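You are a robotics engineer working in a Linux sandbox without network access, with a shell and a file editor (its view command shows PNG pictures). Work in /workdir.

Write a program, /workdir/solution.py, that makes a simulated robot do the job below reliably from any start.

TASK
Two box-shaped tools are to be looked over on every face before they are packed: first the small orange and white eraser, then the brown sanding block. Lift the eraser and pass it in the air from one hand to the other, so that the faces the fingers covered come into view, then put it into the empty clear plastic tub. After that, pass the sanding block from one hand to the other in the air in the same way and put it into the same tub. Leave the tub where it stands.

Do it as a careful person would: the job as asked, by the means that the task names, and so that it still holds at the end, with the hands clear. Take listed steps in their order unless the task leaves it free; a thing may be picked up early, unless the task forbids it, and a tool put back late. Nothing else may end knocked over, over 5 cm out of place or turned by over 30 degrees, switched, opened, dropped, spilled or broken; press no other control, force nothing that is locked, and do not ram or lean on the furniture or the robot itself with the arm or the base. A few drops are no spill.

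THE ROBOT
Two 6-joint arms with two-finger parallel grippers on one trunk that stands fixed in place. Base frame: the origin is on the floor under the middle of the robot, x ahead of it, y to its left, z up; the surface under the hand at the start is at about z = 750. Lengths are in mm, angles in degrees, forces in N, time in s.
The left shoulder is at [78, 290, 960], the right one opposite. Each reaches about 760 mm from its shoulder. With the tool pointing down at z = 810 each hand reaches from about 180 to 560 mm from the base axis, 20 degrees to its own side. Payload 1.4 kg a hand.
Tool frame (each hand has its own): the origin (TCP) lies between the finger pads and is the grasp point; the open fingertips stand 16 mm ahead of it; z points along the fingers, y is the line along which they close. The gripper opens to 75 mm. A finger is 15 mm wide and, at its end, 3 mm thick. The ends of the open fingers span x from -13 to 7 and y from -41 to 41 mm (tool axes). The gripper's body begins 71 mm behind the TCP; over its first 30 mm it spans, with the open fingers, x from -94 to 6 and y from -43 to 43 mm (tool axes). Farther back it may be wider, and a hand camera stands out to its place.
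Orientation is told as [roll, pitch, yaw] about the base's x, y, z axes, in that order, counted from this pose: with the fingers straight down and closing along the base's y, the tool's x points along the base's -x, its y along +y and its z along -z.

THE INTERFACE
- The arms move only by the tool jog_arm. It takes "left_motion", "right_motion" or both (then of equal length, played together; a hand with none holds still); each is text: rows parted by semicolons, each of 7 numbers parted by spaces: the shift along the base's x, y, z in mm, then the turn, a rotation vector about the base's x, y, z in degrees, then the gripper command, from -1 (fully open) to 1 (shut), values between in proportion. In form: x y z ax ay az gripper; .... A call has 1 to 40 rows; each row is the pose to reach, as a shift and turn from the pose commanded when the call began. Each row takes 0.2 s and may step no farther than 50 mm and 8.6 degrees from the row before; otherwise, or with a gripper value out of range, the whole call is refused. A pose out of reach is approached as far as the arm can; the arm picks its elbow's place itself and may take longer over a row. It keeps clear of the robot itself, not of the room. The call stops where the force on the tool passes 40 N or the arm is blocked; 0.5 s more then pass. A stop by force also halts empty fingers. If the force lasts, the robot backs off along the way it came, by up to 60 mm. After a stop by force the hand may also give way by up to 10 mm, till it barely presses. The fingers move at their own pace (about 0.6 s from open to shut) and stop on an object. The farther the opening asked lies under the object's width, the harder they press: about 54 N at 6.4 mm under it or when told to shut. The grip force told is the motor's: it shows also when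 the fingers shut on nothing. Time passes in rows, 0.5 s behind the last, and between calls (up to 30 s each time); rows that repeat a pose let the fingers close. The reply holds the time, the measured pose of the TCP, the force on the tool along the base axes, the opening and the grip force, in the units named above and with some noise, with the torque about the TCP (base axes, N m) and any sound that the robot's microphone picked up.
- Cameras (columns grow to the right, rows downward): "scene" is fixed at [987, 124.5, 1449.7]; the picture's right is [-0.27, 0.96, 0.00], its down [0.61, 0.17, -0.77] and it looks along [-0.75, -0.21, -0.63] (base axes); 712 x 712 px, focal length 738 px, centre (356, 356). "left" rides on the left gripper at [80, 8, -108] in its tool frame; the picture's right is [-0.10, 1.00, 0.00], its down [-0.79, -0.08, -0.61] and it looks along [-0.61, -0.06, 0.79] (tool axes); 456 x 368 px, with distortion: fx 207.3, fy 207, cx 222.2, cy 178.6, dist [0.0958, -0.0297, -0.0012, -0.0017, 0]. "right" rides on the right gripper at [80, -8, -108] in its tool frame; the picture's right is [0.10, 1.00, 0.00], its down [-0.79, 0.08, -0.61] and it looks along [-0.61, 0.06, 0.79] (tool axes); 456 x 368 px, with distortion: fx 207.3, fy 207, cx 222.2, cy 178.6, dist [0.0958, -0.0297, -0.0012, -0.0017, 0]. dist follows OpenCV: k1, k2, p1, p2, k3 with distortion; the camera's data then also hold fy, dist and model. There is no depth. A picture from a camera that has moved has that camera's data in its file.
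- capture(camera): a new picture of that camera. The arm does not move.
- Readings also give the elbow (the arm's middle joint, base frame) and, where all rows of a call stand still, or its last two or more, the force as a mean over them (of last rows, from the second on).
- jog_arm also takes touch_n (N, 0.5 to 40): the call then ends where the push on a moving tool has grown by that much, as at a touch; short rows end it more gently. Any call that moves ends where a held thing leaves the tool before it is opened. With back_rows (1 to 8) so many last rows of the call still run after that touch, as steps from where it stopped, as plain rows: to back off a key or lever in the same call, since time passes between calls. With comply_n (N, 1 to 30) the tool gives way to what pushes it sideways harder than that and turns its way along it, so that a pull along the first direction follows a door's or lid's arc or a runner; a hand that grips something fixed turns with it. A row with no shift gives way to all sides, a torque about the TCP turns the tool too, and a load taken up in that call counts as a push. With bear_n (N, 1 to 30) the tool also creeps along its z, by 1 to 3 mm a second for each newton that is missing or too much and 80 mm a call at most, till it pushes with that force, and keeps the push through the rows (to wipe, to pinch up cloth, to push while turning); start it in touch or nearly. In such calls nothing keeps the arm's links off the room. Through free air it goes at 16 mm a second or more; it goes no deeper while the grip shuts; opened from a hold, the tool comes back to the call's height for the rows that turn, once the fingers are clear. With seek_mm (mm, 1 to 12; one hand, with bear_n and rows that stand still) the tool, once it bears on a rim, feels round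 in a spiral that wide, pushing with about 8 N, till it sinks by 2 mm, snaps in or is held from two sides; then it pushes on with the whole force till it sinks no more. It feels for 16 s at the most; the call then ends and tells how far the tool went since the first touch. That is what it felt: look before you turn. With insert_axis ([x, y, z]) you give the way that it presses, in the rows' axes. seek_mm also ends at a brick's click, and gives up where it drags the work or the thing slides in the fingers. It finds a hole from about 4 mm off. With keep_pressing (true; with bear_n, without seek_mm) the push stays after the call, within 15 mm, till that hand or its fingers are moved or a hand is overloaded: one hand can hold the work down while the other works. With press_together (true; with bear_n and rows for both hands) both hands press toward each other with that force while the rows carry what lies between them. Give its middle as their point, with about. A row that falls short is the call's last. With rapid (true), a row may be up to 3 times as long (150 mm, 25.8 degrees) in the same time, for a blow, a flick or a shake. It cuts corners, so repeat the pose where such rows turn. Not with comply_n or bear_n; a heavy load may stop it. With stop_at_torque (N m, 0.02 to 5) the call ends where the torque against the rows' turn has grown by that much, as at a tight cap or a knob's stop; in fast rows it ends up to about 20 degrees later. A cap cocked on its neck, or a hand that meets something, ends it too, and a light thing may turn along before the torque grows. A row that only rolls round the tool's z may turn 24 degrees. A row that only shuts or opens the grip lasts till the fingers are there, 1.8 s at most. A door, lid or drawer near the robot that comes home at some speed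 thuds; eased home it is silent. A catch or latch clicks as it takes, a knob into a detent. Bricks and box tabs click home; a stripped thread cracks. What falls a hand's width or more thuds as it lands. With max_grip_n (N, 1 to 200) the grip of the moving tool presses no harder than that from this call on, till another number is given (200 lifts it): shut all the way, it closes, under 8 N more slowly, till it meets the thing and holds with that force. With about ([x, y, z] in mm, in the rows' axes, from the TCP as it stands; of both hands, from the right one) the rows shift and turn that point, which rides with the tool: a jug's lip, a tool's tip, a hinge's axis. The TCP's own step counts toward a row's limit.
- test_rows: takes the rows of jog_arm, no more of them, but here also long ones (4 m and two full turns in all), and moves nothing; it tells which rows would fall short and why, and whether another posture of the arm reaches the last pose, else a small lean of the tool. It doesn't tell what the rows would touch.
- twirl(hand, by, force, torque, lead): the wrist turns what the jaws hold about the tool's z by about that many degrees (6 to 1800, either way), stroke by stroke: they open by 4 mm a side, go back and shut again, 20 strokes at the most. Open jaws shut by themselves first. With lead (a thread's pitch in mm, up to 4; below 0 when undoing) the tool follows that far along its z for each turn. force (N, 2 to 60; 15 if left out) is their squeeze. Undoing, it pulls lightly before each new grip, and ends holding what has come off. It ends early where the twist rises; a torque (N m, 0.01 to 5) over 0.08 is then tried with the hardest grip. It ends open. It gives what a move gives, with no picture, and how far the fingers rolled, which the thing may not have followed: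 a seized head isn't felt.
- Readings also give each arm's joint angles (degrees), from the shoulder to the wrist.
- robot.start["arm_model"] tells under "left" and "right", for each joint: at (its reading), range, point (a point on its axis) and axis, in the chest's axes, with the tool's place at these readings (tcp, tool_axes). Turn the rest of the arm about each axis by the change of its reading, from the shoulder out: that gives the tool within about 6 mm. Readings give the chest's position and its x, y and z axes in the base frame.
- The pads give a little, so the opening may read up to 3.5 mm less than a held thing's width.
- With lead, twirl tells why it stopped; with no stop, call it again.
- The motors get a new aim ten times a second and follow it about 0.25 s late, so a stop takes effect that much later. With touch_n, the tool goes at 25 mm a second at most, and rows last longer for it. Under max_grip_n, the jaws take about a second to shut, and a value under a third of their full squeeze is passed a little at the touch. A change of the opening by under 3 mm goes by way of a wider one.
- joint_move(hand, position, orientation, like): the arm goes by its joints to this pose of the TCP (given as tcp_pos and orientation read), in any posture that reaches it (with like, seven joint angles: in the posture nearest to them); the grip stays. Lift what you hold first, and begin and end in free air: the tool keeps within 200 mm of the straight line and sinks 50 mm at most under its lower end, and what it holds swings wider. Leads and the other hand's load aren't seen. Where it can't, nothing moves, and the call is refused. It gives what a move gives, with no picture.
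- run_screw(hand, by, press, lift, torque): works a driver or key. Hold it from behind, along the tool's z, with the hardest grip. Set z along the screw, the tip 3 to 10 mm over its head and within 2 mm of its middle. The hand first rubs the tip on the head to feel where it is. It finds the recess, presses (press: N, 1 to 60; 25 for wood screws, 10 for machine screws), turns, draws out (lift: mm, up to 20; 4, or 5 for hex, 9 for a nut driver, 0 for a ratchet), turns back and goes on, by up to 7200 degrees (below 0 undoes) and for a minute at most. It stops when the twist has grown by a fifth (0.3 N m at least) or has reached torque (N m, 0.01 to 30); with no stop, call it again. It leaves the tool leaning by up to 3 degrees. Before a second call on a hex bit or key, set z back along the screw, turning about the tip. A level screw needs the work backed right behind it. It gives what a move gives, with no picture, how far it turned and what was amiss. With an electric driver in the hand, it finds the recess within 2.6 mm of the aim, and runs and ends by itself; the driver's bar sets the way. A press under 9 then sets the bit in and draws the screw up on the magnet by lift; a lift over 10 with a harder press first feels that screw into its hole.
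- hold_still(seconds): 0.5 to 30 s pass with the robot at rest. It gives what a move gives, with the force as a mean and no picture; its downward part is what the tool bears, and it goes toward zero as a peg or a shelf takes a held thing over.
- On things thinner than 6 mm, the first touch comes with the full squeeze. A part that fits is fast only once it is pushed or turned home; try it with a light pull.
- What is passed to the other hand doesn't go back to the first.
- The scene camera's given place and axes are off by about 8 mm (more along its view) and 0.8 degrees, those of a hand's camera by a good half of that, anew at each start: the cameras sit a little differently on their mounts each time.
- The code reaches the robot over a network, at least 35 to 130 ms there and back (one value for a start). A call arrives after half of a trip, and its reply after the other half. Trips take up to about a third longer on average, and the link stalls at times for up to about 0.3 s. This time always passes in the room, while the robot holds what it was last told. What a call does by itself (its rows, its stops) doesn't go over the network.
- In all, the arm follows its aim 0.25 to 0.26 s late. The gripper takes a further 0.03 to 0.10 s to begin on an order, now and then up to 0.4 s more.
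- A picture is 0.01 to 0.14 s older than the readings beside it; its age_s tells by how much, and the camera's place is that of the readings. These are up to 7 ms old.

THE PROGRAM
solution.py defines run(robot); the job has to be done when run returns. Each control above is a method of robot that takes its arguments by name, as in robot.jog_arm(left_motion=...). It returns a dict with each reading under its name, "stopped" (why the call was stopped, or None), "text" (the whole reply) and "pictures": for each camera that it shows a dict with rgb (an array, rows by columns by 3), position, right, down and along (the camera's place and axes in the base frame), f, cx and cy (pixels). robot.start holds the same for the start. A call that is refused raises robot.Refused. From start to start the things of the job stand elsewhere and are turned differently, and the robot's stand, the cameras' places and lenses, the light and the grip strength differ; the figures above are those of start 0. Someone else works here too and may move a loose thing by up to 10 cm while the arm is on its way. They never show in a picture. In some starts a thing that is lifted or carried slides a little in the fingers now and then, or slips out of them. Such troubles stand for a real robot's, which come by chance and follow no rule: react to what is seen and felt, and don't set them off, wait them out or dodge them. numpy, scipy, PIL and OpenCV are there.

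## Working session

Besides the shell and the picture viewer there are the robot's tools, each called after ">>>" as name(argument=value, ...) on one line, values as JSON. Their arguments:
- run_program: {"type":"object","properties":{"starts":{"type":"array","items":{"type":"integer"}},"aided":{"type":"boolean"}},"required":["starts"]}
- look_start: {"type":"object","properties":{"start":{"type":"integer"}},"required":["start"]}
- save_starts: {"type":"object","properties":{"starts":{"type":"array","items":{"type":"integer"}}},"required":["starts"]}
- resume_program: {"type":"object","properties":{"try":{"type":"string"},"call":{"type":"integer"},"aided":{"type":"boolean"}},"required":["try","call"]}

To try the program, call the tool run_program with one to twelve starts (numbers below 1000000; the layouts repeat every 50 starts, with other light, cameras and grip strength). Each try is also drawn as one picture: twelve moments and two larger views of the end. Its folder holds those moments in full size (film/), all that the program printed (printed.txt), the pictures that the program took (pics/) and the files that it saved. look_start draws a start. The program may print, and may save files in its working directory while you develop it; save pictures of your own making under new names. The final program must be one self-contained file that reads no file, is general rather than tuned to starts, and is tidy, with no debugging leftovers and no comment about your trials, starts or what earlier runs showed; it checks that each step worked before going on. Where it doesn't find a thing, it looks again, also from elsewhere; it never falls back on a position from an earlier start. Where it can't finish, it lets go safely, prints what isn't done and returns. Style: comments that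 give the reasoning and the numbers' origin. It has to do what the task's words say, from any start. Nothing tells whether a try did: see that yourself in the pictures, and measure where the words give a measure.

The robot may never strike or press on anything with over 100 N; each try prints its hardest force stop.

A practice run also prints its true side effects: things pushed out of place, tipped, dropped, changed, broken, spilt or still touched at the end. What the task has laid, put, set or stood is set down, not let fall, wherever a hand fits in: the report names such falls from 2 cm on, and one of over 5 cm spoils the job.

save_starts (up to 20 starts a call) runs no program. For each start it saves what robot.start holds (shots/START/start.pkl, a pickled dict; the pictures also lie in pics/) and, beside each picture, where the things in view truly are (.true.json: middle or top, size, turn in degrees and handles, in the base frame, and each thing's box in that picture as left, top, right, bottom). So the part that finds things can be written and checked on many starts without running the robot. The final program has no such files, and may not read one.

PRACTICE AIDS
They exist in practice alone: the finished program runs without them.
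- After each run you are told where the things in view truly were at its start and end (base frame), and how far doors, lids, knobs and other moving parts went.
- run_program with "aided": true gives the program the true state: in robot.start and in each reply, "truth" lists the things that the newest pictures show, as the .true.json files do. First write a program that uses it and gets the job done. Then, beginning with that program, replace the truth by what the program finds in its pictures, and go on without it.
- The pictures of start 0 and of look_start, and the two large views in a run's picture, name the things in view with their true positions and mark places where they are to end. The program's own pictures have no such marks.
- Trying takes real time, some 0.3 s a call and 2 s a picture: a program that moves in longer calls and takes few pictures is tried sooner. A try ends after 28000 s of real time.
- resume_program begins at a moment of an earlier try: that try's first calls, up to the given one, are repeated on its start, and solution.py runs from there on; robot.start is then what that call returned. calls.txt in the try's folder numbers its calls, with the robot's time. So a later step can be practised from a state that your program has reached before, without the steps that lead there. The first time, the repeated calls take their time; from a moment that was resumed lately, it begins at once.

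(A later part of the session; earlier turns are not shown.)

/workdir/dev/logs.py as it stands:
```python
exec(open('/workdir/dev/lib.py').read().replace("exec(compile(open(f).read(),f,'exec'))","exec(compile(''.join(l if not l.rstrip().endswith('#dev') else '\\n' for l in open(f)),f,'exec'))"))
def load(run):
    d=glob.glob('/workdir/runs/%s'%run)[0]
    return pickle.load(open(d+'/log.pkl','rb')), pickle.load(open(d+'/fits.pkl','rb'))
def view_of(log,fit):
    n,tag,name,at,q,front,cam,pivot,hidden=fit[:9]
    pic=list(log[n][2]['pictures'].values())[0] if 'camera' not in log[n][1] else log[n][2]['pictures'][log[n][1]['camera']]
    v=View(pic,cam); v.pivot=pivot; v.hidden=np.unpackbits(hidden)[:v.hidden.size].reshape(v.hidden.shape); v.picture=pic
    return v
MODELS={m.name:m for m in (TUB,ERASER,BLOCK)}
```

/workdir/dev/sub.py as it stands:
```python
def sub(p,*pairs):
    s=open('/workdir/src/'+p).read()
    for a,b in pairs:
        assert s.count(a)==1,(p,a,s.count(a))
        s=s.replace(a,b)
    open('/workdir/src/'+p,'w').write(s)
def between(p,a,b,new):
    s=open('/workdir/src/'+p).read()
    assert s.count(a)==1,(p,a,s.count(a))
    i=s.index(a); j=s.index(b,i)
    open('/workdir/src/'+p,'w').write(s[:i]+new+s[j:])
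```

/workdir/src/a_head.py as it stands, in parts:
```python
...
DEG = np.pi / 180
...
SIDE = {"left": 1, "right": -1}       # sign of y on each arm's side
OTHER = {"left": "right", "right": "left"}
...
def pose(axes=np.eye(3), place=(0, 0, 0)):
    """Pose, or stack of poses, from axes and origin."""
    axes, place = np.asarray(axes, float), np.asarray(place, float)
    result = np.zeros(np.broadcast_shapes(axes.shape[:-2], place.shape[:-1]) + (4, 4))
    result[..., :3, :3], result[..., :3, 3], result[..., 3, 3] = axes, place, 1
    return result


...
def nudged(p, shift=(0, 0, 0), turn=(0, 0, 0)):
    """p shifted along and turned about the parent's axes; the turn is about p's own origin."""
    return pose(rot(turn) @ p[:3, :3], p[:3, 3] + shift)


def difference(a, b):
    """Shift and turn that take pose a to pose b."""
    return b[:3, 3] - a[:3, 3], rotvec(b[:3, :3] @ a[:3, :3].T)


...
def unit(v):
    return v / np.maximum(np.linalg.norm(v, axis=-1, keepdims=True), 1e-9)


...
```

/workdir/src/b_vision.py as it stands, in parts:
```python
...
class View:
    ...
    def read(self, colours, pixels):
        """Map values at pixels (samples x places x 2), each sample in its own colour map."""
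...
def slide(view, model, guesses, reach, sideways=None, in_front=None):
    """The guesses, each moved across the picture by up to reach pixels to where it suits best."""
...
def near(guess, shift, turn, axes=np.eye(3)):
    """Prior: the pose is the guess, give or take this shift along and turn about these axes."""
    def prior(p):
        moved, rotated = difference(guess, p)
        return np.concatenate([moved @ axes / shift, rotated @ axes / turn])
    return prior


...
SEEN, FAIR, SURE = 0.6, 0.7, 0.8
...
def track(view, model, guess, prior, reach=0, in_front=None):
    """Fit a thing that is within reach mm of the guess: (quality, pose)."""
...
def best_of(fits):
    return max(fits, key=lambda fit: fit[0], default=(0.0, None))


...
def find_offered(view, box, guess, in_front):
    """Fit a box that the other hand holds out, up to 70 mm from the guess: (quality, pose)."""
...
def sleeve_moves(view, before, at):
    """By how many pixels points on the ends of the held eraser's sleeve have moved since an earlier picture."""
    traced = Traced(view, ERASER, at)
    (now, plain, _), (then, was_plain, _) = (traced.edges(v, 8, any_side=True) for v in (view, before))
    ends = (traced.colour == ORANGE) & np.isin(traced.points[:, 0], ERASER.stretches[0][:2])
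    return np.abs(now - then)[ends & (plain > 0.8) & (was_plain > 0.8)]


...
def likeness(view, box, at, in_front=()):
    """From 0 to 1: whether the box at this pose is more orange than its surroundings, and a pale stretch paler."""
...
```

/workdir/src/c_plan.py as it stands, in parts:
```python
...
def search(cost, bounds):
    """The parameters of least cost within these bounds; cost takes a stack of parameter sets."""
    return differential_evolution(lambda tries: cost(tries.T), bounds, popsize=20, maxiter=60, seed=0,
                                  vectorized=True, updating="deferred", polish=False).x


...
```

```bash
cd /workdir/dev; cat > ed.py <<'EOF'
exec(open('/workdir/dev/sub.py').read())
between('b_vision.py','def find_offered(','def sleeve_moves(','''def find_offered(view, box, guess, reach, in_front):
    """Fit a box that the other hand holds out, up to about reach mm from the guess: (quality, pose)."""
    def likeliest_of(tries, pixels, count):
        found = [(score * likeness(view, box, at, in_front), at)
                 for score, at in slide(view, box, tries, pixels, in_front=in_front)]
        return [at for _, at in sorted(found, key=lambda item: -item[0])[:count]]

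    # First the place in the picture, cell by cell, since clutter may have stronger edges; then depth and turn.
    across, sight = view.camera[:3, :2], unit(guess[:3, 3] - view.camera[:3, 3])
    cells = itertools.product(28 * np.arange(-(reach // 28), reach // 28 + 1), repeat=2)
    places = likeliest_of([nudged(guess, across @ cell + depth * reach * sight)
                           for cell in cells for depth in (-0.6, 0, 0.6)], 16, 4)
    starts = likeliest_of([nudged(at, depth * unit(at[:3, 3] - view.camera[:3, 3]), angle * DEG * sight)
                           for at in places for depth in (-20, 0, 20) for angle in (-7, 0, 7)], 6, 6)
    fits = [track(view, box, at, near(pose(guess[:3, :3], at[:3, 3]), 20, 5 * DEG), 0, in_front)
            for at in starts + [guess]]
    return best_of((quality * likeness(view, box, at, in_front)
                    - 0.1 * max(0.0, np.linalg.norm(difference(guess, at)[0]) / reach - 0.5) ** 2, at)
                   for quality, at in fits)


''')
EOF
python3 ed.py; cat > t_offer.py <<'EOF'
exec(open('/workdir/dev/logs.py').read())
import time
np.set_printoptions(precision=0,suppress=True,linewidth=200)
rng=np.random.default_rng(0)
for run in sorted(sum((glob.glob('/workdir/runs/'+a) for a in sys.argv[1:]),[])):
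    try: log,fits=load(run.split('/')[-1])
    except Exception as e: continue
    prev=None
    for i,f in [(i,f) for i,f in enumerate(fits) if f[1]=='pass' and len(f)>9 and f[9] is not None][:6]:
        second=fits[i-1][1]=='pass' and fits[i-1][4]>SEEN
        reach=30 if second else 65
        n=f[0]; r=log[n][2]; t=[t for t in r.get('truth',[]) if f[2] in t['name']]
        c=np.array(t[0]['centre']) if t else f[3][:3,3]
        v=view_of(log,f); v.aloft=True; box=MODELS[f[2]]; t0=time.time()
        q0,ref=find_offered(v,box,f[9],reach,f[5]); out=[]
        sg=SIDE[OTHER[log[n][1]['camera']]]
        for k in (-.8,.8):
            g=pose(f[9][:3,:3],ref[:3,3]+k*reach*np.array([.6,.2*sg,-.77])+rng.normal(0,reach/8,3))
            q,at=find_offered(v,box,g,reach,f[5]); out.append('%.2f/%.0f'%(q,np.linalg.norm(at[:3,3]-ref[:3,3])))
        print(run[-11:],n,f[2][:6],reach,'was %.2f now %.2f'%(f[4],q0),'moved %.0f'%np.linalg.norm(ref[:3,3]-f[3][:3,3]),'fromguess %.0f'%np.linalg.norm(ref[:3,3]-f[9][:3,3]),'seen-true',ref[:3,3]-c,'turn',difference(f[9],ref)[1]/DEG,*out,'%.1fs'%((time.time()-t0)/3),flush=True)
EOF
(timeout 550 python3 t_offer.py '016*' > o1.txt & timeout 550 python3 t_offer.py '017*' > o2.txt; wait); cat o1.txt o2.txt
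```

```text
016_start23 52 eraser 65 was 1.00 now 0.99 moved 0 fromguess 13 seen-true [-2. -3. -6.] turn [ 2. -7. -1.] 0.91/0 0.92/11 2.1s
016_start23 54 eraser 30 was 0.97 now 0.90 moved 10 fromguess 11 seen-true [-4.  1.  5.] turn [ -1. -10.   6.] 0.90/9 0.89/8 1.4s
016_start23 110 sandin 65 was 1.00 now 1.00 moved 0 fromguess 16 seen-true [ 2.  2. -6.] turn [4. 2. 0.] 0.98/0 0.99/0 2.0s
016_start23 112 sandin 30 was 1.00 now 1.00 moved 0 fromguess 2 seen-true [ 4.  2. -6.] turn [3. 3. 1.] 0.99/0 0.96/2 1.6s
016_start25 119 eraser 65 was 0.69 now 0.67 moved 98 fromguess 16 seen-true [-7. -3. 15.] turn [ 0. -4. -4.] 0.66/2 0.67/0 2.1s
016_start25 121 eraser 30 was 0.64 now 0.64 moved 3 fromguess 12 seen-true [-3. -1. 13.] turn [ 1. -4. -3.] 0.64/5 0.63/2 1.6s
016_start25 130 eraser 65 was 0.70 now 0.76 moved 8 fromguess 18 seen-true [-8. -2. 16.] turn [-1.  3. -4.] 0.72/6 0.73/2 1.9s
016_start25 132 eraser 30 was 0.69 now 0.76 moved 4 fromguess 18 seen-true [-5.  2. 18.] turn [-2.  2. -4.] 0.76/6 0.76/2 1.5s
016_start25 141 eraser 65 was 0.77 now 0.79 moved 3 fromguess 21 seen-true [-8.  1. 19.] turn [ 0. -8. -5.] 0.78/1 0.78/1 1.9s
016_start25 143 eraser 30 was 0.65 now 0.68 moved 42 fromguess 5 seen-true [-9. -4. 14.] turn [ 1. -8. -5.] 0.65/42 0.66/2 1.6s
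016_start28 64 eraser 65 was 0.98 now 0.99 moved 1 fromguess 18 seen-true [-1. -6. -8.] turn [ 3. -2.  1.] 0.97/20 0.97/2 1.9s
016_start28 66 eraser 30 was 0.95 now 0.97 moved 3 fromguess 5 seen-true [  3.  -6. -14.] turn [4. 0. 1.] 0.97/9 0.97/1 1.5s
016_start28 124 sandin 65 was 1.00 now 0.99 moved 4 fromguess 10 seen-true [ 5.  7. -4.] turn [ 2.  3. -3.] 0.99/5 1.00/4 1.8s
016_start28 126 sandin 30 was 1.00 now 1.00 moved 1 fromguess 4 seen-true [ 4.  4. -4.] turn [ 2.  3. -2.] 0.99/0 0.99/1 1.4s
/016_start3 68 eraser 65 was 1.00 now 0.87 moved 5 fromguess 32 seen-true [-1. -6.  1.] turn [ 3. -2. -2.] 0.85/9 0.85/1 2.0s
/016_start3 70 eraser 30 was 1.00 now 1.00 moved 1 fromguess 7 seen-true [-2. -6.  3.] turn [ 3. -2. -3.] 0.99/1 1.00/1 1.5s
/016_start3 124 sandin 65 was 1.00 now 1.00 moved 0 fromguess 14 seen-true [ 4. 10. -6.] turn [-3.  1. -2.] 1.00/1 1.00/1 1.7s
/016_start3 126 sandin 30 was 0.96 now 0.96 moved 0 fromguess 5 seen-true [ 3.  5. -7.] turn [-1.  1.  0.] 0.94/0 0.96/0 1.4s
016_start37 68 eraser 65 was 1.00 now 1.00 moved 12 fromguess 29 seen-true [  3. -11.  -4.] turn [-7.  2. -0.] 0.98/1 1.00/19 2.0s
016_start37 70 eraser 30 was 1.00 now 1.00 moved 3 fromguess 20 seen-true [ 3. -3.  0.] turn [-9. -0.  0.] 0.99/3 0.99/0 1.4s
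016_start37 132 sandin 65 was 0.95 now 0.95 moved 1 fromguess 14 seen-true [14. -7.  4.] turn [-2.  3. -6.] 0.94/1 0.94/1 1.6s
016_start37 134 sandin 30 was 0.87 now 0.92 moved 2 fromguess 6 seen-true [ 9. -7.  7.] turn [-0.  3. -4.] 0.86/2 0.94/1 1.4s
017_start10 21 eraser 65 was 1.00 now 1.00 moved 9 fromguess 11 seen-true [ 5.  3. 12.] turn [ 1. -0.  0.] 0.99/7 0.99/3 1.7s
017_start10 23 eraser 30 was 1.00 now 1.00 moved 0 fromguess 6 seen-true [ 2.  4. 15.] turn [-0. -1.  0.] 1.00/1 0.99/2 1.6s
017_start10 119 sandin 65 was 1.00 now 1.00 moved 1 fromguess 12 seen-true [1. 9. 1.] turn [ 1. -3.  2.] 0.98/1 0.99/4 1.7s
017_start10 121 sandin 30 was 1.00 now 1.00 moved 0 fromguess 3 seen-true [-2.  6.  3.] turn [ 0. -1.  3.] 0.99/0 0.99/0 1.3s
017_start17 22 eraser 65 was 0.22 now 0.74 moved 94 fromguess 15 seen-true [-8.  0. 11.] turn [-1. -2.  1.] 0.74/3 0.74/11 1.9s
017_start17 24 eraser 65 was 0.03 now 0.86 moved 97 fromguess 26 seen-true [-5. -5.  1.] turn [-1.  1.  2.] 0.84/2 0.85/0 1.9s
017_start17 33 eraser 65 was 0.08 now 0.82 moved 88 fromguess 24 seen-true [-6. -4.  2.] turn [-2.  1.  2.] 0.80/7 0.59/122 2.1s
017_start17 35 eraser 65 was 0.17 now 0.85 moved 101 fromguess 19 seen-true [-9. -1.  7.] turn [-3. -1. -0.] 0.88/12 0.87/5 2.1s
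017_start17 44 eraser 65 was 0.08 now 0.80 moved 84 fromguess 39 seen-true [  0. -12. -11.] turn [ 1.  1. -2.] 0.79/17 0.78/3 1.4s
017_start17 46 eraser 65 was 0.08 now 0.77 moved 110 fromguess 23 seen-true [-6. -5.  3.] turn [-1. -1. -3.] 0.76/2 0.77/20 1.5s
017_start25 24 eraser 65 was 0.96 now 0.96 moved 1 fromguess 19 seen-true [-8.  3. 19.] turn [-1. -8. -3.] 0.93/1 0.94/1 1.5s
017_start25 26 eraser 30 was 0.98 now 0.97 moved 12 fromguess 13 seen-true [-8. -4.  9.] turn [ 2. -6. -5.] 0.97/1 0.97/0 1.2s
017_start25 81 sandin 65 was 0.98 now 0.98 moved 1 fromguess 14 seen-true [3. 4. 2.] turn [-2.  4.  1.] 0.96/3 0.98/1 1.6s
017_start25 83 sandin 30 was 1.00 now 1.00 moved 0 fromguess 3 seen-true [ 2.  3. -1.] turn [-3.  4.  1.] 0.99/0 0.98/1 1.4s
017_start37 66 eraser 65 was 1.00 now 1.00 moved 2 fromguess 29 seen-true [  8. -10.  -1.] turn [-7.  2.  1.] 0.98/3 1.00/8 1.6s
017_start37 68 eraser 30 was 0.96 now 0.96 moved 3 fromguess 7 seen-true [ 6. -3.  3.] turn [-9. -1.  1.] 0.95/2 0.96/6 1.0s
017_start37 127 sandin 65 was 0.99 now 0.99 moved 0 fromguess 13 seen-true [13. -9.  3.] turn [-2.  4. -5.] 0.99/1 0.99/0 1.5s
017_start37 129 sandin 30 was 0.88 now 0.89 moved 0 fromguess 3 seen-true [10. -8.  3.] turn [-2.  4. -4.] 0.87/0 0.88/0 1.1s
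/017_start6 57 eraser 65 was 0.91 now 0.91 moved 1 fromguess 12 seen-true [-9.  4. -2.] turn [  8. -10.   2.] 0.89/0 0.91/1 1.9s
/017_start6 59 eraser 30 was 0.91 now 0.72 moved 3 fromguess 15 seen-true [-10.   2.  12.] turn [ 3. -8. -0.] 0.90/3 0.90/3 1.8s
/017_start6 140 sandin 65 was 1.00 now 0.97 moved 0 fromguess 65 seen-true [-4.  7. -4.] turn [7. 3. 4.] 0.99/0 0.99/1 1.8s
/017_start6 142 sandin 30 was 1.00 now 1.00 moved 1 fromguess 3 seen-true [-1.  7. -5.] turn [3. 3. 0.] 0.99/0 1.00/0 1.1s
/017_start7 27 eraser 65 was 1.00 now 1.00 moved 1 fromguess 12 seen-true [-4. -5.  4.] turn [ 3. -5. -2.] 0.99/4 0.99/1 1.8s
/017_start7 29 eraser 30 was 1.00 now 1.00 moved 0 fromguess 3 seen-true [-5. -4.  5.] turn [ 2. -4. -4.] 0.97/2 0.99/1 1.5s
/017_start7 164 sandin 65 was 1.00 now 1.00 moved 0 fromguess 15 seen-true [-7. 10. -6.] turn [-4. -4.  3.] 1.00/1 1.00/1 1.6s
/017_start7 166 sandin 30 was 1.00 now 1.00 moved 0 fromguess 1 seen-true [-7. 10. -6.] turn [-7. -3.  3.] 0.99/1 0.98/0 1.2s
```

```bash
cd /workdir/dev; python3 t_chain.py '016*' '017*' '014*' | tail -60; cat vw.py
```

```text
014_start23 158 tub eraser q 0.82 shown 0.80 true [-66.  21. 115.] err [ 5. -2. -9.] low -4
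014_start23 164 watch eraser q 0.87 shown 0.79 true [-57.   3. 112.] err [ 5. -2. -9.] low -3
014_start23 168 watch eraser q 0.90 shown 0.67 true [-38. -14.  47.] err [ 5. -3. -9.] low -3
014_start25 59 watch eraser q 0.81 shown 0.71 true [ 50. -21.  49.] err [-6.  1. -5.] low -5
016_start25 220 watch sandin q 0.94 shown 0.40 true [-19.   7.  77.] err [ 8. -2. -2.] low -3
/016_start3 151 tub sandin q 1.00 shown 0.32 true [-37.  26. 151.] err [15. -4. -6.] low -2
/016_start3 160 watch sandin q 0.94 shown 0.40 true [-16.  14.  67.] err [ 4. -1. -7.] low -5
017_start10 47 watch eraser q 0.85 shown 0.71 true [-36.  10. 105.] err [  2.  -0. -11.] low -8
017_start10 51 watch eraser q 0.75 shown 0.70 true [-33.  12. 109.] err [  2.   0. -15.] low -13
017_start10 54 watch eraser q 0.51 shown 0.73 true [-32.   7. 118.] err [  1.   4. -17.] low -16
017_start10 139 tub sandin q 0.58 shown 0.76 true [-33.  19. 163.] err [ -80. -619.   -1.] low -1
017_start10 154 tub sandin q 0.87 shown 0.26 true [-49.  25. 161.] err [ 9. -5.  3.] low 2
017_start10 159 watch sandin q 0.93 shown 0.28 true [-43.  32. 139.] err [12. -4.  3.] low 1
017_start10 163 watch sandin q 1.00 shown 0.31 true [-42.  30. 125.] err [11. -3.  3.] low 1
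017_start10 167 watch sandin q 1.00 shown 0.34 true [-45.  28. 130.] err [11. -3.  2.] low 1
017_start10 171 watch sandin q 0.75 shown 0.42 true [-23.  19.  80.] err [  1.  -5. -15.] low -11
017_start25 96 tub sandin q 0.75 shown 0.49 true [-39.  38. 157.] err [-81. 116.  -4.] low -7
017_start25 128 watch sandin q 0.95 shown 0.44 true [-26.  37. 129.] err [-6. -4.  8.] low 8
017_start25 131 watch sandin q 0.94 shown 0.41 true [-19.  37. 129.] err [-9. -4. 10.] low 10
017_start25 137 watch sandin q 0.96 shown 0.42 true [-7. 17. 64.] err [-8.  1.  8.] low 9
/017_start6 103 watch eraser q 0.84 shown 0.64 true [ 44. -27.  46.] err [-1. -1. -6.] low -0
/017_start7 54 tub eraser q 0.69 shown 0.21 true [ 30. -12. 160.] err [-32.   5.   4.] low 12
/017_start7 62 tub eraser q 0.66 shown 0.20 true [ 29.  -4. 161.] err [-31.   4.   4.] low 13
/017_start7 70 tub eraser q 0.78 shown 0.50 true [-76. -20. 146.] err [163. 227.  17.] low 27
/017_start7 81 tub eraser q 0.70 shown 0.56 true [-71. -16. 146.] err [199. 224.  18.] low 27
/017_start7 89 tub eraser q 0.75 shown 0.48 true [-73. -13. 149.] err [136. 226.  19.] low 28
/017_start7 180 tub sandin q 1.00 shown 0.30 true [-54.  53. 149.] err [3. 8. 3.] low 3
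('eraser', 'tub') 26 median abs [2.6, 1.5, 1.8, 2.0] 90% [83.9, 115.0, 13.3, 19.8]
('eraser', 'watch') 40 median abs [1.6, 0.5, 1.9, 1.3] 90% [3.9, 1.2, 8.7, 4.9]
('sanding block', 'tub') 20 median abs [2.8, 2.9, 3.0, 2.4] 90% [21.5, 19.1, 4.4, 5.2]
('sanding block', 'watch') 38 median abs [1.8, 2.0, 2.4, 2.6] 90% [8.4, 3.3, 7.5, 6.6]
import sys,glob,cv2,numpy as np,re
# vw.py run from to [cols] [scale]: montage of the annotated views between these call numbers
d='/workdir/runs/'+sys.argv[1]; a,b=int(sys.argv[2]),int(sys.argv[3]); cols=int(sys.argv[4]) if len(sys.argv)>4 else 4; sc=float(sys.argv[5]) if len(sys.argv)>5 else .5
tags=sys.argv[6].split(',') if len(sys.argv)>6 else None
fs=[f for f in sorted(glob.glob(d+'/v*.jpg')) if a<=int(f.split('_')[-2])<=b and (not tags or f.split('_')[-1][:-4] in tags)]
ims=[cv2.resize(cv2.imread(f),(int(912*sc),int(736*sc)),interpolation=cv2.INTER_AREA) for f in fs]
while len(ims)%cols: ims.append(ims[0]*0)
cv2.imwrite('/workdir/dev/a.jpg',np.vstack([np.hstack(ims[i:i+cols]) for i in range(0,len(ims),cols)]))
```

```bash
cd /workdir/runs; grep -v '    go\|  steer' 017_start10/notes.txt | cut -c1-170 | tail -120
```

```text
[7] right travel off [-1.7  1.9  7.6] [ 0. -0.  0.] margin 27.20
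[10] watch eraser 1.00 [ 2.6 -1.2 -2.3] [ 0.5 -0.  -0.2]
[12] watch eraser 1.00 [ 0.5 -1.1  0.8] [-0.5  0.9  0. ]
[13] closed right 21.10 [19.  -0.   8.5]
[16] load right 1.00 [20.2 -0.   8.8] [ 0.   6.3 -0. ] op 21.10
[16] passing 58.84 14.31 13.41 [-10.6  -1.   31.6  -0.   -0.2   0.3] pitch -6.62 [15.2  0.   7. ]
[17] right travel off [ -4.9   1.2 -14.9] [-0.  0.  0.] margin 25.83
[18] load right 0.99 [20.  -0.   8.9] [-0.   8.2  0. ] op 20.90
[20] left travel off [ 0.7 -0.8  2.5] [-0. -0.  0.] margin 11.14
[21] pass 120.00 1.00 [-3.7  6.1 18.3] [-1.4 -1.8  1.3]
[22] left travel off [-4.1 -0.1  3.9] [ 0. -0.  0.] margin 11.79
[23] pass 75.00 1.00 [-0.5 -2.1 -5.6] [-0.4 -1.  -0.1]
[25] watch eraser 0.99 [-1.   0.2 -3.6] [ 0.3 -0.1  1.2]
[27] watch eraser 0.97 [ 0.6 -0.2 -1.4] [ 0.7 -0.2 -0.4]
[29] watch eraser 0.83 [-1.   0.6 -1.4] [-0.2  0.3  0.1]
[31] closed left 10.70 [14.1 -0.   7. ]
[35] right travel off [ 2.2  0.6 -6.1] [-0.  0.  0.] margin 11.36
[36] load left 0.98 [14.2  0.   7.5] [-0.   7.2 -0. ] op 10.70
[36] placing 115.70 10.82 11.82 [-35.  -22.8] [178.    0.6 -19.1 -26. ] 0.87 floor 4.00
[37] left travel off [ 3.5 -2.9  2.4] [ 0. -0. -0.] margin 13.15
[38] load left 0.87 [10.3 -0.  15.3] [-0.  -1.5 -0. ] op 10.30
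[38] TROUBLE the eraser has shifted in the left hand
[40] load left 0.87 [10.3 -0.  15.3] [-0.  -1.5 -0. ] op 10.30
[40] placing 130.63 10.49 11.93 [-16.3 -25.4] [177.9 -12.2 -21.  -26. ] 0.66 floor 4.00
[41] left travel off [-3.9  0.9 -1.2] [0. 0. 0.] margin 19.02
[42] load left 0.86 [10.3 -0.  15.3] [-0.  -1.5 -0. ] op 10.30
[42] tub 0.89 [-26.3  -6.2   2.2] [-2.1  2.6  0.9]
[42] placing 64.26 13.53 11.51 [-39.5 -26.9] [ -7.  -17.9   1.3  25.3] 0.88 floor 4.00
[43] left travel off [ 1.9  4.2 -4.7] [0. 0. 0.] margin 18.27
[47] load left 1.00 [10.5 -0.  15.1] [ 0.  -1.2 -0. ] op 10.30
[47] watch tub 0.85 [-3.2  4.1  8.5] [-0.2  3.5  0.3]
[51] load left 1.00 [10.7 -0.  14.9] [-0. -1. -0.] op 10.30
[51] watch tub 0.75 [-2.6  1.5  3.7] [ 0.8  2.5 -0.2]
[54] load left 1.00 [10.8 -0.  14.8] [ 0. -1. -0.] op 10.30
[54] watch tub 0.51 [-2.5  0.9  3.2] [ 0.9  2.5 -0.2]
[54] TROUBLE the tub is not where the left hand last saw it
[57] left travel off [-1.7 -0.6 -4.5] [ 0. -0.  0.] margin 22.69
[58] board [706.   0. 750.]
[58] survey tub 0.93 (array([567.8, -26.6, 750. ]), 2)
[58] survey sanding block 1.00 (array([543.3, 317.9, 765. ]), 2)
[59] load left 1.00 [11.7 -0.  13.6] [-0.  0. -0.] op 10.30
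[59] placing 127.75 10.57 11.92 [-19.5 -25.4] [178.  -17.5 -21.4 -26. ] 0.79 floor 4.00
[60] left travel off [ 4.   0.1 -5.6] [ 0. -0. -0.] margin 24.27
[61] load left 0.84 [11.7 -0.  13.6] [-0.  0. -0.] op 10.30
[61] tub 0.92 [-25.6  -5.1   2.6] [-2.5  2.6  1. ]
[61] placing 73.28 13.29 10.98 [-19.5 -26.2] [173.2 -13.8 -11.2 -25.4] 0.91 floor 4.00
[62] left travel off [-2.6  2.6  7.9] [ 0. -0.  0.] margin 23.91
[64] load left 0.85 [11.7 -0.  13.6] [-0.  0. -0.] op 10.30
[64] watch tub 0.91 [ 0.   0.7 -1.3] [ 0.2 -0.1  0.3]
[67] load left 0.87 [11.7 -0.  13.6] [-0.  0. -0.] op 10.30
[67] watch tub 1.00 [1.4 0.9 0.5] [-0.4 -0.9 -0.3]
[74] after 0.96 0.80 [-16.3 -23.3  17.8] [-19.5 -26.2  21.8] 1
[75] left travel off [-0.6 -2.3 -2.4] [0. 0. 0.] margin 11.35
[76] board [706.   0. 750.]
[76] survey tub 0.92 (array([567.9, -26.5, 750. ]), 2)
[76] survey sanding block 1.00 (array([543.2, 318. , 765. ]), 2)
[76] grasps [('left', np.float64(3.9), 25, 79), ('right', np.float64(7175.4), -69, 165)]
[78] left travel off [ 5.3  0.1 -5.1] [-0.  0. -0.] margin 10.73
[79] hover 0.93 [-18.4  -1.9  -1.2] [-1.5  0.8  2. ]
[79] nearboard [  2. 318.   0.]
[79] grasp left 2.80 26.93 78.37 [-12.9  -0.3] [1. 0.]
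[83] watch sanding block 0.97 [-1.3  5.5  1.2] [-0.7 -1.3  0.3]
[85] watch sanding block 0.96 [ 0.4 -0.3 -0. ] [-0.1  0.1 -0.1]
[89] watch sanding block 0.85 [-0.4 -0.7  0. ] [-0.2 -0.1 -0.4]
[90] closed left 61.30 [27.2 -0.   1.2]
[92] TROUBLE the left hand was stopped: stopped in row 8 (left hand): the held thing left the tool; the commanded pose is now the measured one
[96] left travel off [ -6.6   0.3 -11.7] [0. 0. 0.] margin 11.35
[97] board [706.   0. 750.]
[97] survey tub 0.93 (array([567.8, -26.5, 750. ]), 2)
[97] survey sanding block 1.00 (array([534.2, 318.2, 765. ]), 2)
[97] grasps [('left', np.float64(3.1), 27, 85), ('right', np.float64(7072.9), -69, 174)]
[99] left travel off [ 3.9 -2.6 -4. ] [-0.  0.  0.] margin 9.74
[100] hover 1.00 [-19.8  -1.4  -0.7] [-1.7 -0.9  2.2]
[100] nearboard [ -4.  318.2  -0. ]
[100] grasp left 1.69 26.94 75.00 [-9.7 -0.2] [1. 0.]
[104] watch sanding block 0.97 [-0.1  4.2  0.5] [-0.5  0.4  0.2]
[108] watch sanding block 0.98 [-0.2 -1.2 -0.4] [ 0.3  0.  -0.2]
[110] watch sanding block 0.91 [-0.4  1.1 -0.1] [-0.3  0.  -0.3]
[111] closed left 61.10 [25.2 -0.   0.9]
[114] passing 64.31 14.78 13.35 [-15.    4.1  41.7   0.3  -0.2  -0.3] pitch -25.28 [39.1 -0.  -6.9]
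[115] left travel off [ -2.6  -3.1 -15.7] [-0.  0. -0.] margin 25.10
[118] right travel off [ 3.2  1.7 -0.4] [ 0.  0. -0.] margin 9.97
[119] pass 120.00 1.00 [-2.8 10.4 -4.4] [ 1.7 -2.7  1.9]
[120] right travel off [-2.1  1.4  0.7] [0. 0. 0.] margin 12.23
[121] pass 75.00 1.00 [-2.3 -2.4 -0.3] [ 0.4 -1.4  3.3]
[125] watch sanding block 0.98 [ 0.2 -0.9 -0.8] [ 0.4 -0.  -0.7]
[128] watch sanding block 0.75 [-1.2 -3.6  1.1] [ 1.6 -1.1  0.5]
[132] closed right 29.10 [38.9 -0.  -6.5]
[136] left travel off [ 2.4  0.5 -5.4] [ 0.  0. -0.] margin 11.35
[137] load right 0.80 [38.9 -0.  -6.5] [-0.  25.4 -0. ] op 29.00
[137] placing 11.15 17.19 11.92 [-7.5 14.9] [-15.9 -15.7  -7.5   4.8] 0.50 floor 4.00
[138] right travel off [ 5.6  1.2 -7.7] [ 0. -0.  0.] margin 17.30
[139] tub 0.58 [ -5.5 583.9   4.9] [  0.3   0.6 -62.8]
[139] TROUBLE the tub is not where it was seen
[141] right travel off [-6.  -1.   5.8] [ 0.  0. -0.] margin 13.22
[142] board [706.   0. 750.]
[142] survey tub 0.93 (array([567.9, -26.5, 750. ]), 2)
[143] placing 11.10 16.47 11.76 [-7.7 14.8] [-16.  -13.9  -6.9   5.3] 0.50 floor 4.00
[144] right travel off [ 7.7  1.8 -6. ] [ 0. -0.  0.] margin 16.70
[145] load right 0.73 [34.9  0.   2.4] [-0.  17.2 -0. ] op 29.00
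[145] TROUBLE the sanding block has shifted in the right hand
[147] placing 22.04 14.06 11.74 [-10.6  16.2] [-13.6  -6.9 -10.8   7.7] 0.59 floor 4.00
[148] tub 0.69 [-14.    0.6   0.8] [ 0.1 -1.8  4. ]
[148] TROUBLE the tub is not where it was seen
[150] right travel off [-6.2 -3.6  7.2] [ 0. -0. -0.] margin 19.02
[151] board [706.   0. 750.]
[151] survey tub 0.92 (array([567.9, -26.5, 750. ]), 2)
[152] load right 0.88 [30.8  0.   3.3] [-0.  12.1 -0. ] op 29.00
[152] placing 32.16 14.06 11.43 [-14.5  15.2] [-12.9  15.3 -13.8   9.2] 0.63 floor 4.00
[153] right travel off [ 5.3  2.3 -5.2] [-0. -0.  0.] margin 14.06
[154] tub 0.87 [-16.7   1.7   0.6] [ 0.1 -1.4  3.9]
[154] placing 19.07 14.09 11.71 [-12.2  13.7] [-11.7  11.   -9.2   8.3] 0.71 floor 4.00
[155] right travel off [-4.1 -0.3 -4. ] [-0.  0.  0.] margin 14.20
[159] watch tub 0.93 [-0.7 -1.   0.1] [0.  0.3 0.1]
[163] watch tub 1.00 [ 1.9 -1.6  0.7] [-0.  -0.  -0.3]
[167] watch tub 1.00 [-1.7  2.6 -0.7] [0.1 0.2 0.3]
[171] load right 0.08 [30.8  0.   3.3] [-0.  12.1 -0. ] op 29.00
[171] watch tub 0.75 [-2.6  2.1  1. ] [-0.5 -0.5 -2.6]
[176] after 0.88 1.00 [-8.2 12.8 28.7] [-12.2  13.7  45.1] 1
[178] right travel off [-3.5 -0.7 -7.8] [ 0.  0. -0.] margin 11.36
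```

```bash
cd /workdir/dev; python3 vw.py 017_start10 40 176 4 0.5 tub,watch,after; ls ../runs/017_start10 | head -100 | tr '\n' ' '; python3 - <<'EOF'
import glob,cv2,numpy as np
d='/workdir/runs/017_start10'
fs=[f for f in sorted(glob.glob(d+'/v*.jpg')) if int(f.split('_')[-2]) in (42,47,51,54,64,67,139,148,154,159,167,171) and f.split('_')[-1][:-4] in ('tub','watch')]
ims=[cv2.resize(cv2.imread(f),(456,368),interpolation=cv2.INTER_AREA) for f in fs]
while len(ims)%4: ims.append(ims[0]*0)
cv2.imwrite('/workdir/dev/a.jpg',np.vstack([np.hstack(ims[i:i+4]) for i in range(0,len(ims),4)]))
EOF
```

```text
calls.txt film film.png fits.pkl log.pkl notes.txt pics printed.txt solution.py v000_003_survey.jpg v001_003_survey.jpg v002_003_survey.jpg v003_006_hover.jpg v004_010_watch.jpg v005_012_watch.jpg v006_014_same.jpg v007_016_load.jpg v008_018_load.jpg v009_021_pass.jpg v010_023_pass.jpg v011_025_watch.jpg v012_027_watch.jpg v013_029_watch.jpg v014_032_same.jpg v015_036_load.jpg v016_038_load.jpg v017_040_load.jpg v018_042_load.jpg v019_042_tub.jpg v020_047_load.jpg v021_047_watch.jpg v022_051_load.jpg v023_051_watch.jpg v024_054_load.jpg v025_054_watch.jpg v026_058_survey.jpg v027_058_survey.jpg v028_059_load.jpg v029_061_load.jpg v030_061_tub.jpg v031_064_load.jpg v032_064_watch.jpg v033_067_load.jpg v034_067_watch.jpg v035_074_after.jpg v036_076_survey.jpg v037_076_survey.jpg v038_079_hover.jpg v039_083_watch.jpg v040_085_watch.jpg v041_089_watch.jpg v042_091_same.jpg v043_097_survey.jpg v044_097_survey.jpg v045_100_hover.jpg v046_104_watch.jpg v047_108_watch.jpg v048_110_watch.jpg v049_112_same.jpg v050_114_same.jpg v051_116_same.jpg v052_119_pass.jpg v053_121_pass.jpg v054_125_watch.jpg v055_128_watch.jpg v056_133_same.jpg v057_137_load.jpg v058_139_same.jpg v059_139_tub.jpg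 v060_142_survey.jpg v061_143_same.jpg v062_145_load.jpg v063_147_same.jpg v064_148_same.jpg v065_148_tub.jpg v066_151_survey.jpg v067_152_load.jpg v068_154_same.jpg v069_154_tub.jpg v070_159_same.jpg v071_159_watch.jpg v072_163_same.jpg v073_163_watch.jpg v074_167_same.jpg v075_167_watch.jpg v076_171_load.jpg v077_171_watch.jpg v078_176_after.jpg 
```

View /workdir/dev/a.jpg

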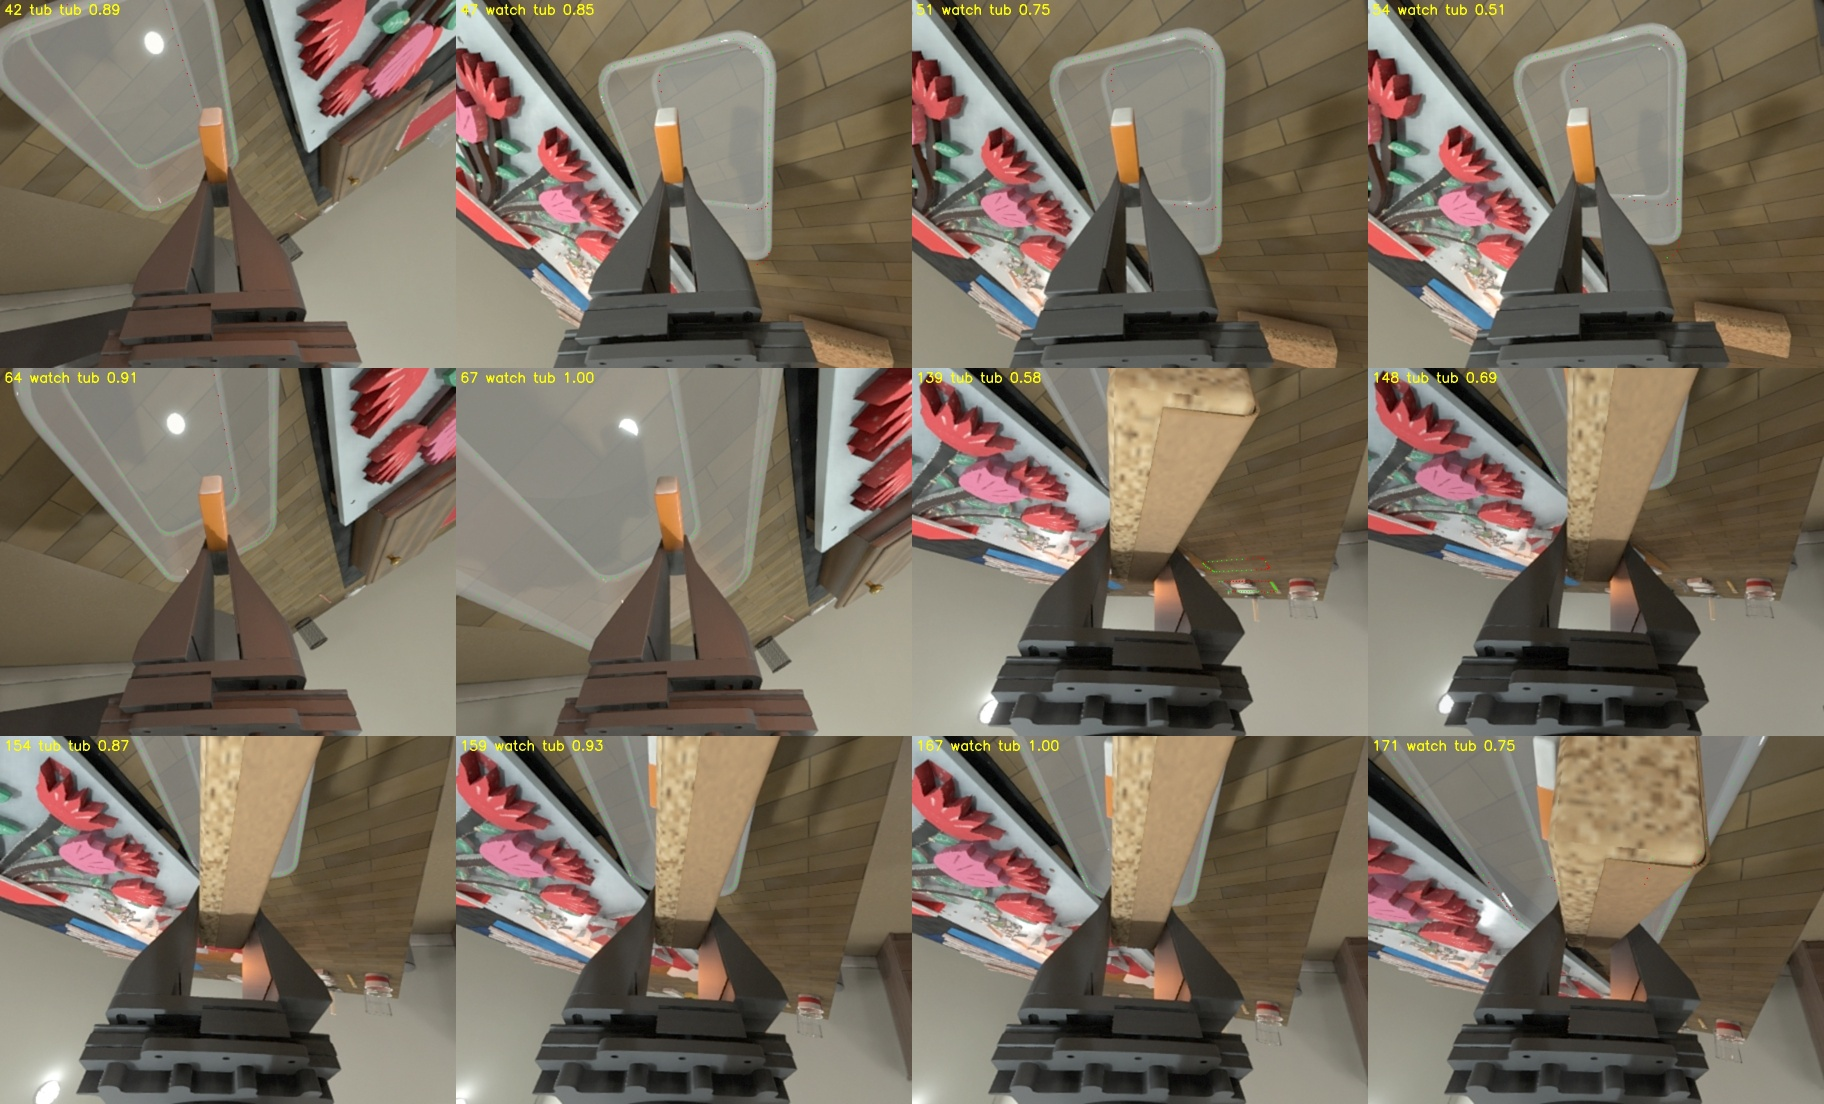

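```bash
cd /workdir/runs; grep -h 'travel off' 01[4-7]*/notes.txt | python3 -c "
import sys,re,numpy as np
v=[np.array(re.search(r'off \[(.*?)\]',l).group(1).split(),float) for l in sys.stdin]
v=np.array(v); n=np.linalg.norm(v,axis=1); print(len(n),np.percentile(n,[50,90,97,99,100]))
print(v[np.argsort(-n)[:14]])"; grep -n 'TROUBLE' 017_start7/notes.txt | cut -c1-200; grep -v '    go\|  steer' 017_start7/notes.txt | sed -n '28,75p' | cut -c1-170
```

```text
654 [  4.91477341  12.08076802  16.31820942  44.39862979 436.4021769 ]
[[ 2.798e+02  3.349e+02  9.000e-01]
 [ 2.816e+02  3.312e+02  3.200e+00]
 [ 2.812e+02  3.231e+02  1.000e-01]
 [ 2.610e+02  3.305e+02 -2.500e+00]
 [ 2.588e+02  3.319e+02  2.100e+00]
 [ 2.588e+02  3.299e+02  1.800e+00]
 [ 2.570e+01  5.100e+00  4.610e+01]
 [ 6.000e+00 -2.000e+00  3.620e+01]
 [-6.700e+00  3.500e+00 -3.470e+01]
 [-3.200e+00  2.500e+00 -1.840e+01]
 [-5.400e+00 -2.800e+00 -1.690e+01]
 [-1.600e+00 -7.000e-01 -1.760e+01]
 [-1.600e+00  2.700e+00 -1.730e+01]
 [-4.700e+00 -2.000e-01 -1.690e+01]]
62:[48] TROUBLE the eraser has shifted in the left hand
68:[54] TROUBLE the tub is not where it was seen
78:[62] TROUBLE the tub is not where it was seen
91:[72] TROUBLE the left hand was stopped: stopped in row 15 (left hand): the arm was blocked; the commanded pose is now the measured one
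101:[81] TROUBLE the tub is not where it was seen
115:[93] TROUBLE the eraser did not fit into the tub as it was held
118:[97] TROUBLE the left hand did not get to where it was sent
[32] watch eraser 1.00 [-0.2  2.7  0.3] [-0.3  0.1 -0.1]
[34] watch eraser 1.00 [-0.6 -1.7 -2. ] [ 0.7  0.3 -0.4]
[36] closed left 10.50 [23.  0.  5.]
[40] right travel off [ 1.8  2.1 -2.9] [-0. -0.  0.] margin 11.37
[41] load left 0.93 [23.2 -0.   9.7] [ 0.  12.4 -0. ] op 10.40
[41] placing 7.98 25.24 11.59 [-18.6 -26.6] [172.9   1.   -2.3  -9.7] 0.60 floor 4.00
[42] left travel off [0.1 0.3 2. ] [ 0. -0. -0.] margin 20.22
[43] load left 0.82 [23.2 -0.   9.7] [ 0.  12.4 -0. ] op 10.40
[43] tub 0.99 [23.9 -6.6  0.6] [-1.2 -0.2 -5.5]
[43] placing 10.15 20.08 11.59 [-18.2 -26.6] [172.9 -14.7  -2.1  -9.7] 0.13 floor 4.00
[44] left travel off [-2.1 -2.1 -0.4] [-0.  0. -0.] margin 20.08
[46] load left 0.84 [23.2 -0.   9.7] [ 0.  12.4 -0. ] op 10.40
[46] watch tub 0.98 [ 0.4  0.3 -0.5] [ 0.2 -0.2  0.1]
[48] load left 0.70 [ 19.6   0.  -24.1] [   0. -101.   -0.] op 10.40
[48] TROUBLE the eraser has shifted in the left hand
[51] load left 0.83 [ 19.6   0.  -24.1] [   0. -101.   -0.] op 10.40
[51] placing 218.86 11.63 6.84 [  4.5 -21.3] [163.3 -13.  -24.1   2.8] 0.00 floor 4.00
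[53] left travel off [ -4.1   0.2 -13.7] [ 0. -0.  0.] margin 11.64
[54] load left 0.74 [ 19.6   0.  -24.1] [   0. -101.   -0.] op 10.40
[54] tub 0.69 [ 9.2  6.1 -0.6] [ 2.3  3.4 -1.8]
[54] TROUBLE the tub is not where it was seen
[57] left travel off [-2.5 -0.1  6.3] [-0. -0.  0.] margin 11.94
[58] board [622.   0. 750.]
[58] survey tub 0.85 (array([472.1,  80.9, 750. ]), 2)
[58] survey sanding block 1.00 (array([386.2, 298. , 765. ]), 2)
[59] load left 0.64 [ 19.6   0.  -24.1] [   0. -101.   -0.] op 10.40
[59] placing 218.16 11.61 7.71 [  5.6 -19.7] [164.2  11.2 -23.9   1.9] 0.01 floor 4.00
[61] left travel off [  1.9  -0.3 -15. ] [ 0.  0. -0.] margin 10.16
[62] load left 0.75 [ 19.6   0.  -24.1] [   0. -101.   -0.] op 10.40
[62] tub 0.66 [ 7.8  5.7 -0.9] [ 2.3  3.4 -1.5]
[62] TROUBLE the tub is not where it was seen
[65] left travel off [ 0.5 -0.2 14.2] [-0. -0.  0.] margin 7.74
[66] board [622.   0. 750.]
[66] survey tub 0.86 (array([471.6,  79. , 750. ]), 2)
[66] survey sanding block 1.00 (array([386.3, 298. , 765. ]), 2)
[67] load left 0.75 [ 19.6   0.  -24.1] [   0. -101.   -0.] op 10.40
[67] placing 255.34 12.55 7.26 [-38.1 -19.6] [ 14.6   3.4 -25.2  -2.2] 0.00 floor 4.00
[69] left travel off [-1.2 -0.7 -6. ] [-0.  0. -0.] margin 12.59
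[70] load left 0.74 [ 19.6   0.  -24.1] [   0. -101.   -0.] op 10.40
[70] tub 0.78 [ 222.5 -114.6    4. ] [ 1.6 -4.5 26.8]
[70] placing 3214.44 -32.59 0.20 [-23.9 -13.5] [ 37.6  -2.2 -26.   18.9] 0.01 floor 4.00
[70] aside 78.35 12.01 77.73 [ 25.7 139.6] [111.3  -2.6 -23.   -0.9]
[71] left travel off [2.7 3.6 0.2] [ 0. -0.  0.] margin 3.82
[72] TROUBLE the left hand was stopped: stopped in row 15 (left hand): the arm was blocked; the commanded pose is now the measured one
[76] left travel off [-1.4  0.6 -2.7] [ 0. -0. -0.] margin 0.05
[77] board [622.   0. 750.]
[77] survey tub 0.87 (array([471. ,  79.3, 750. ]), 2)
[77] survey sanding block 1.00 (array([386.3, 298. , 765. ]), 2)
```

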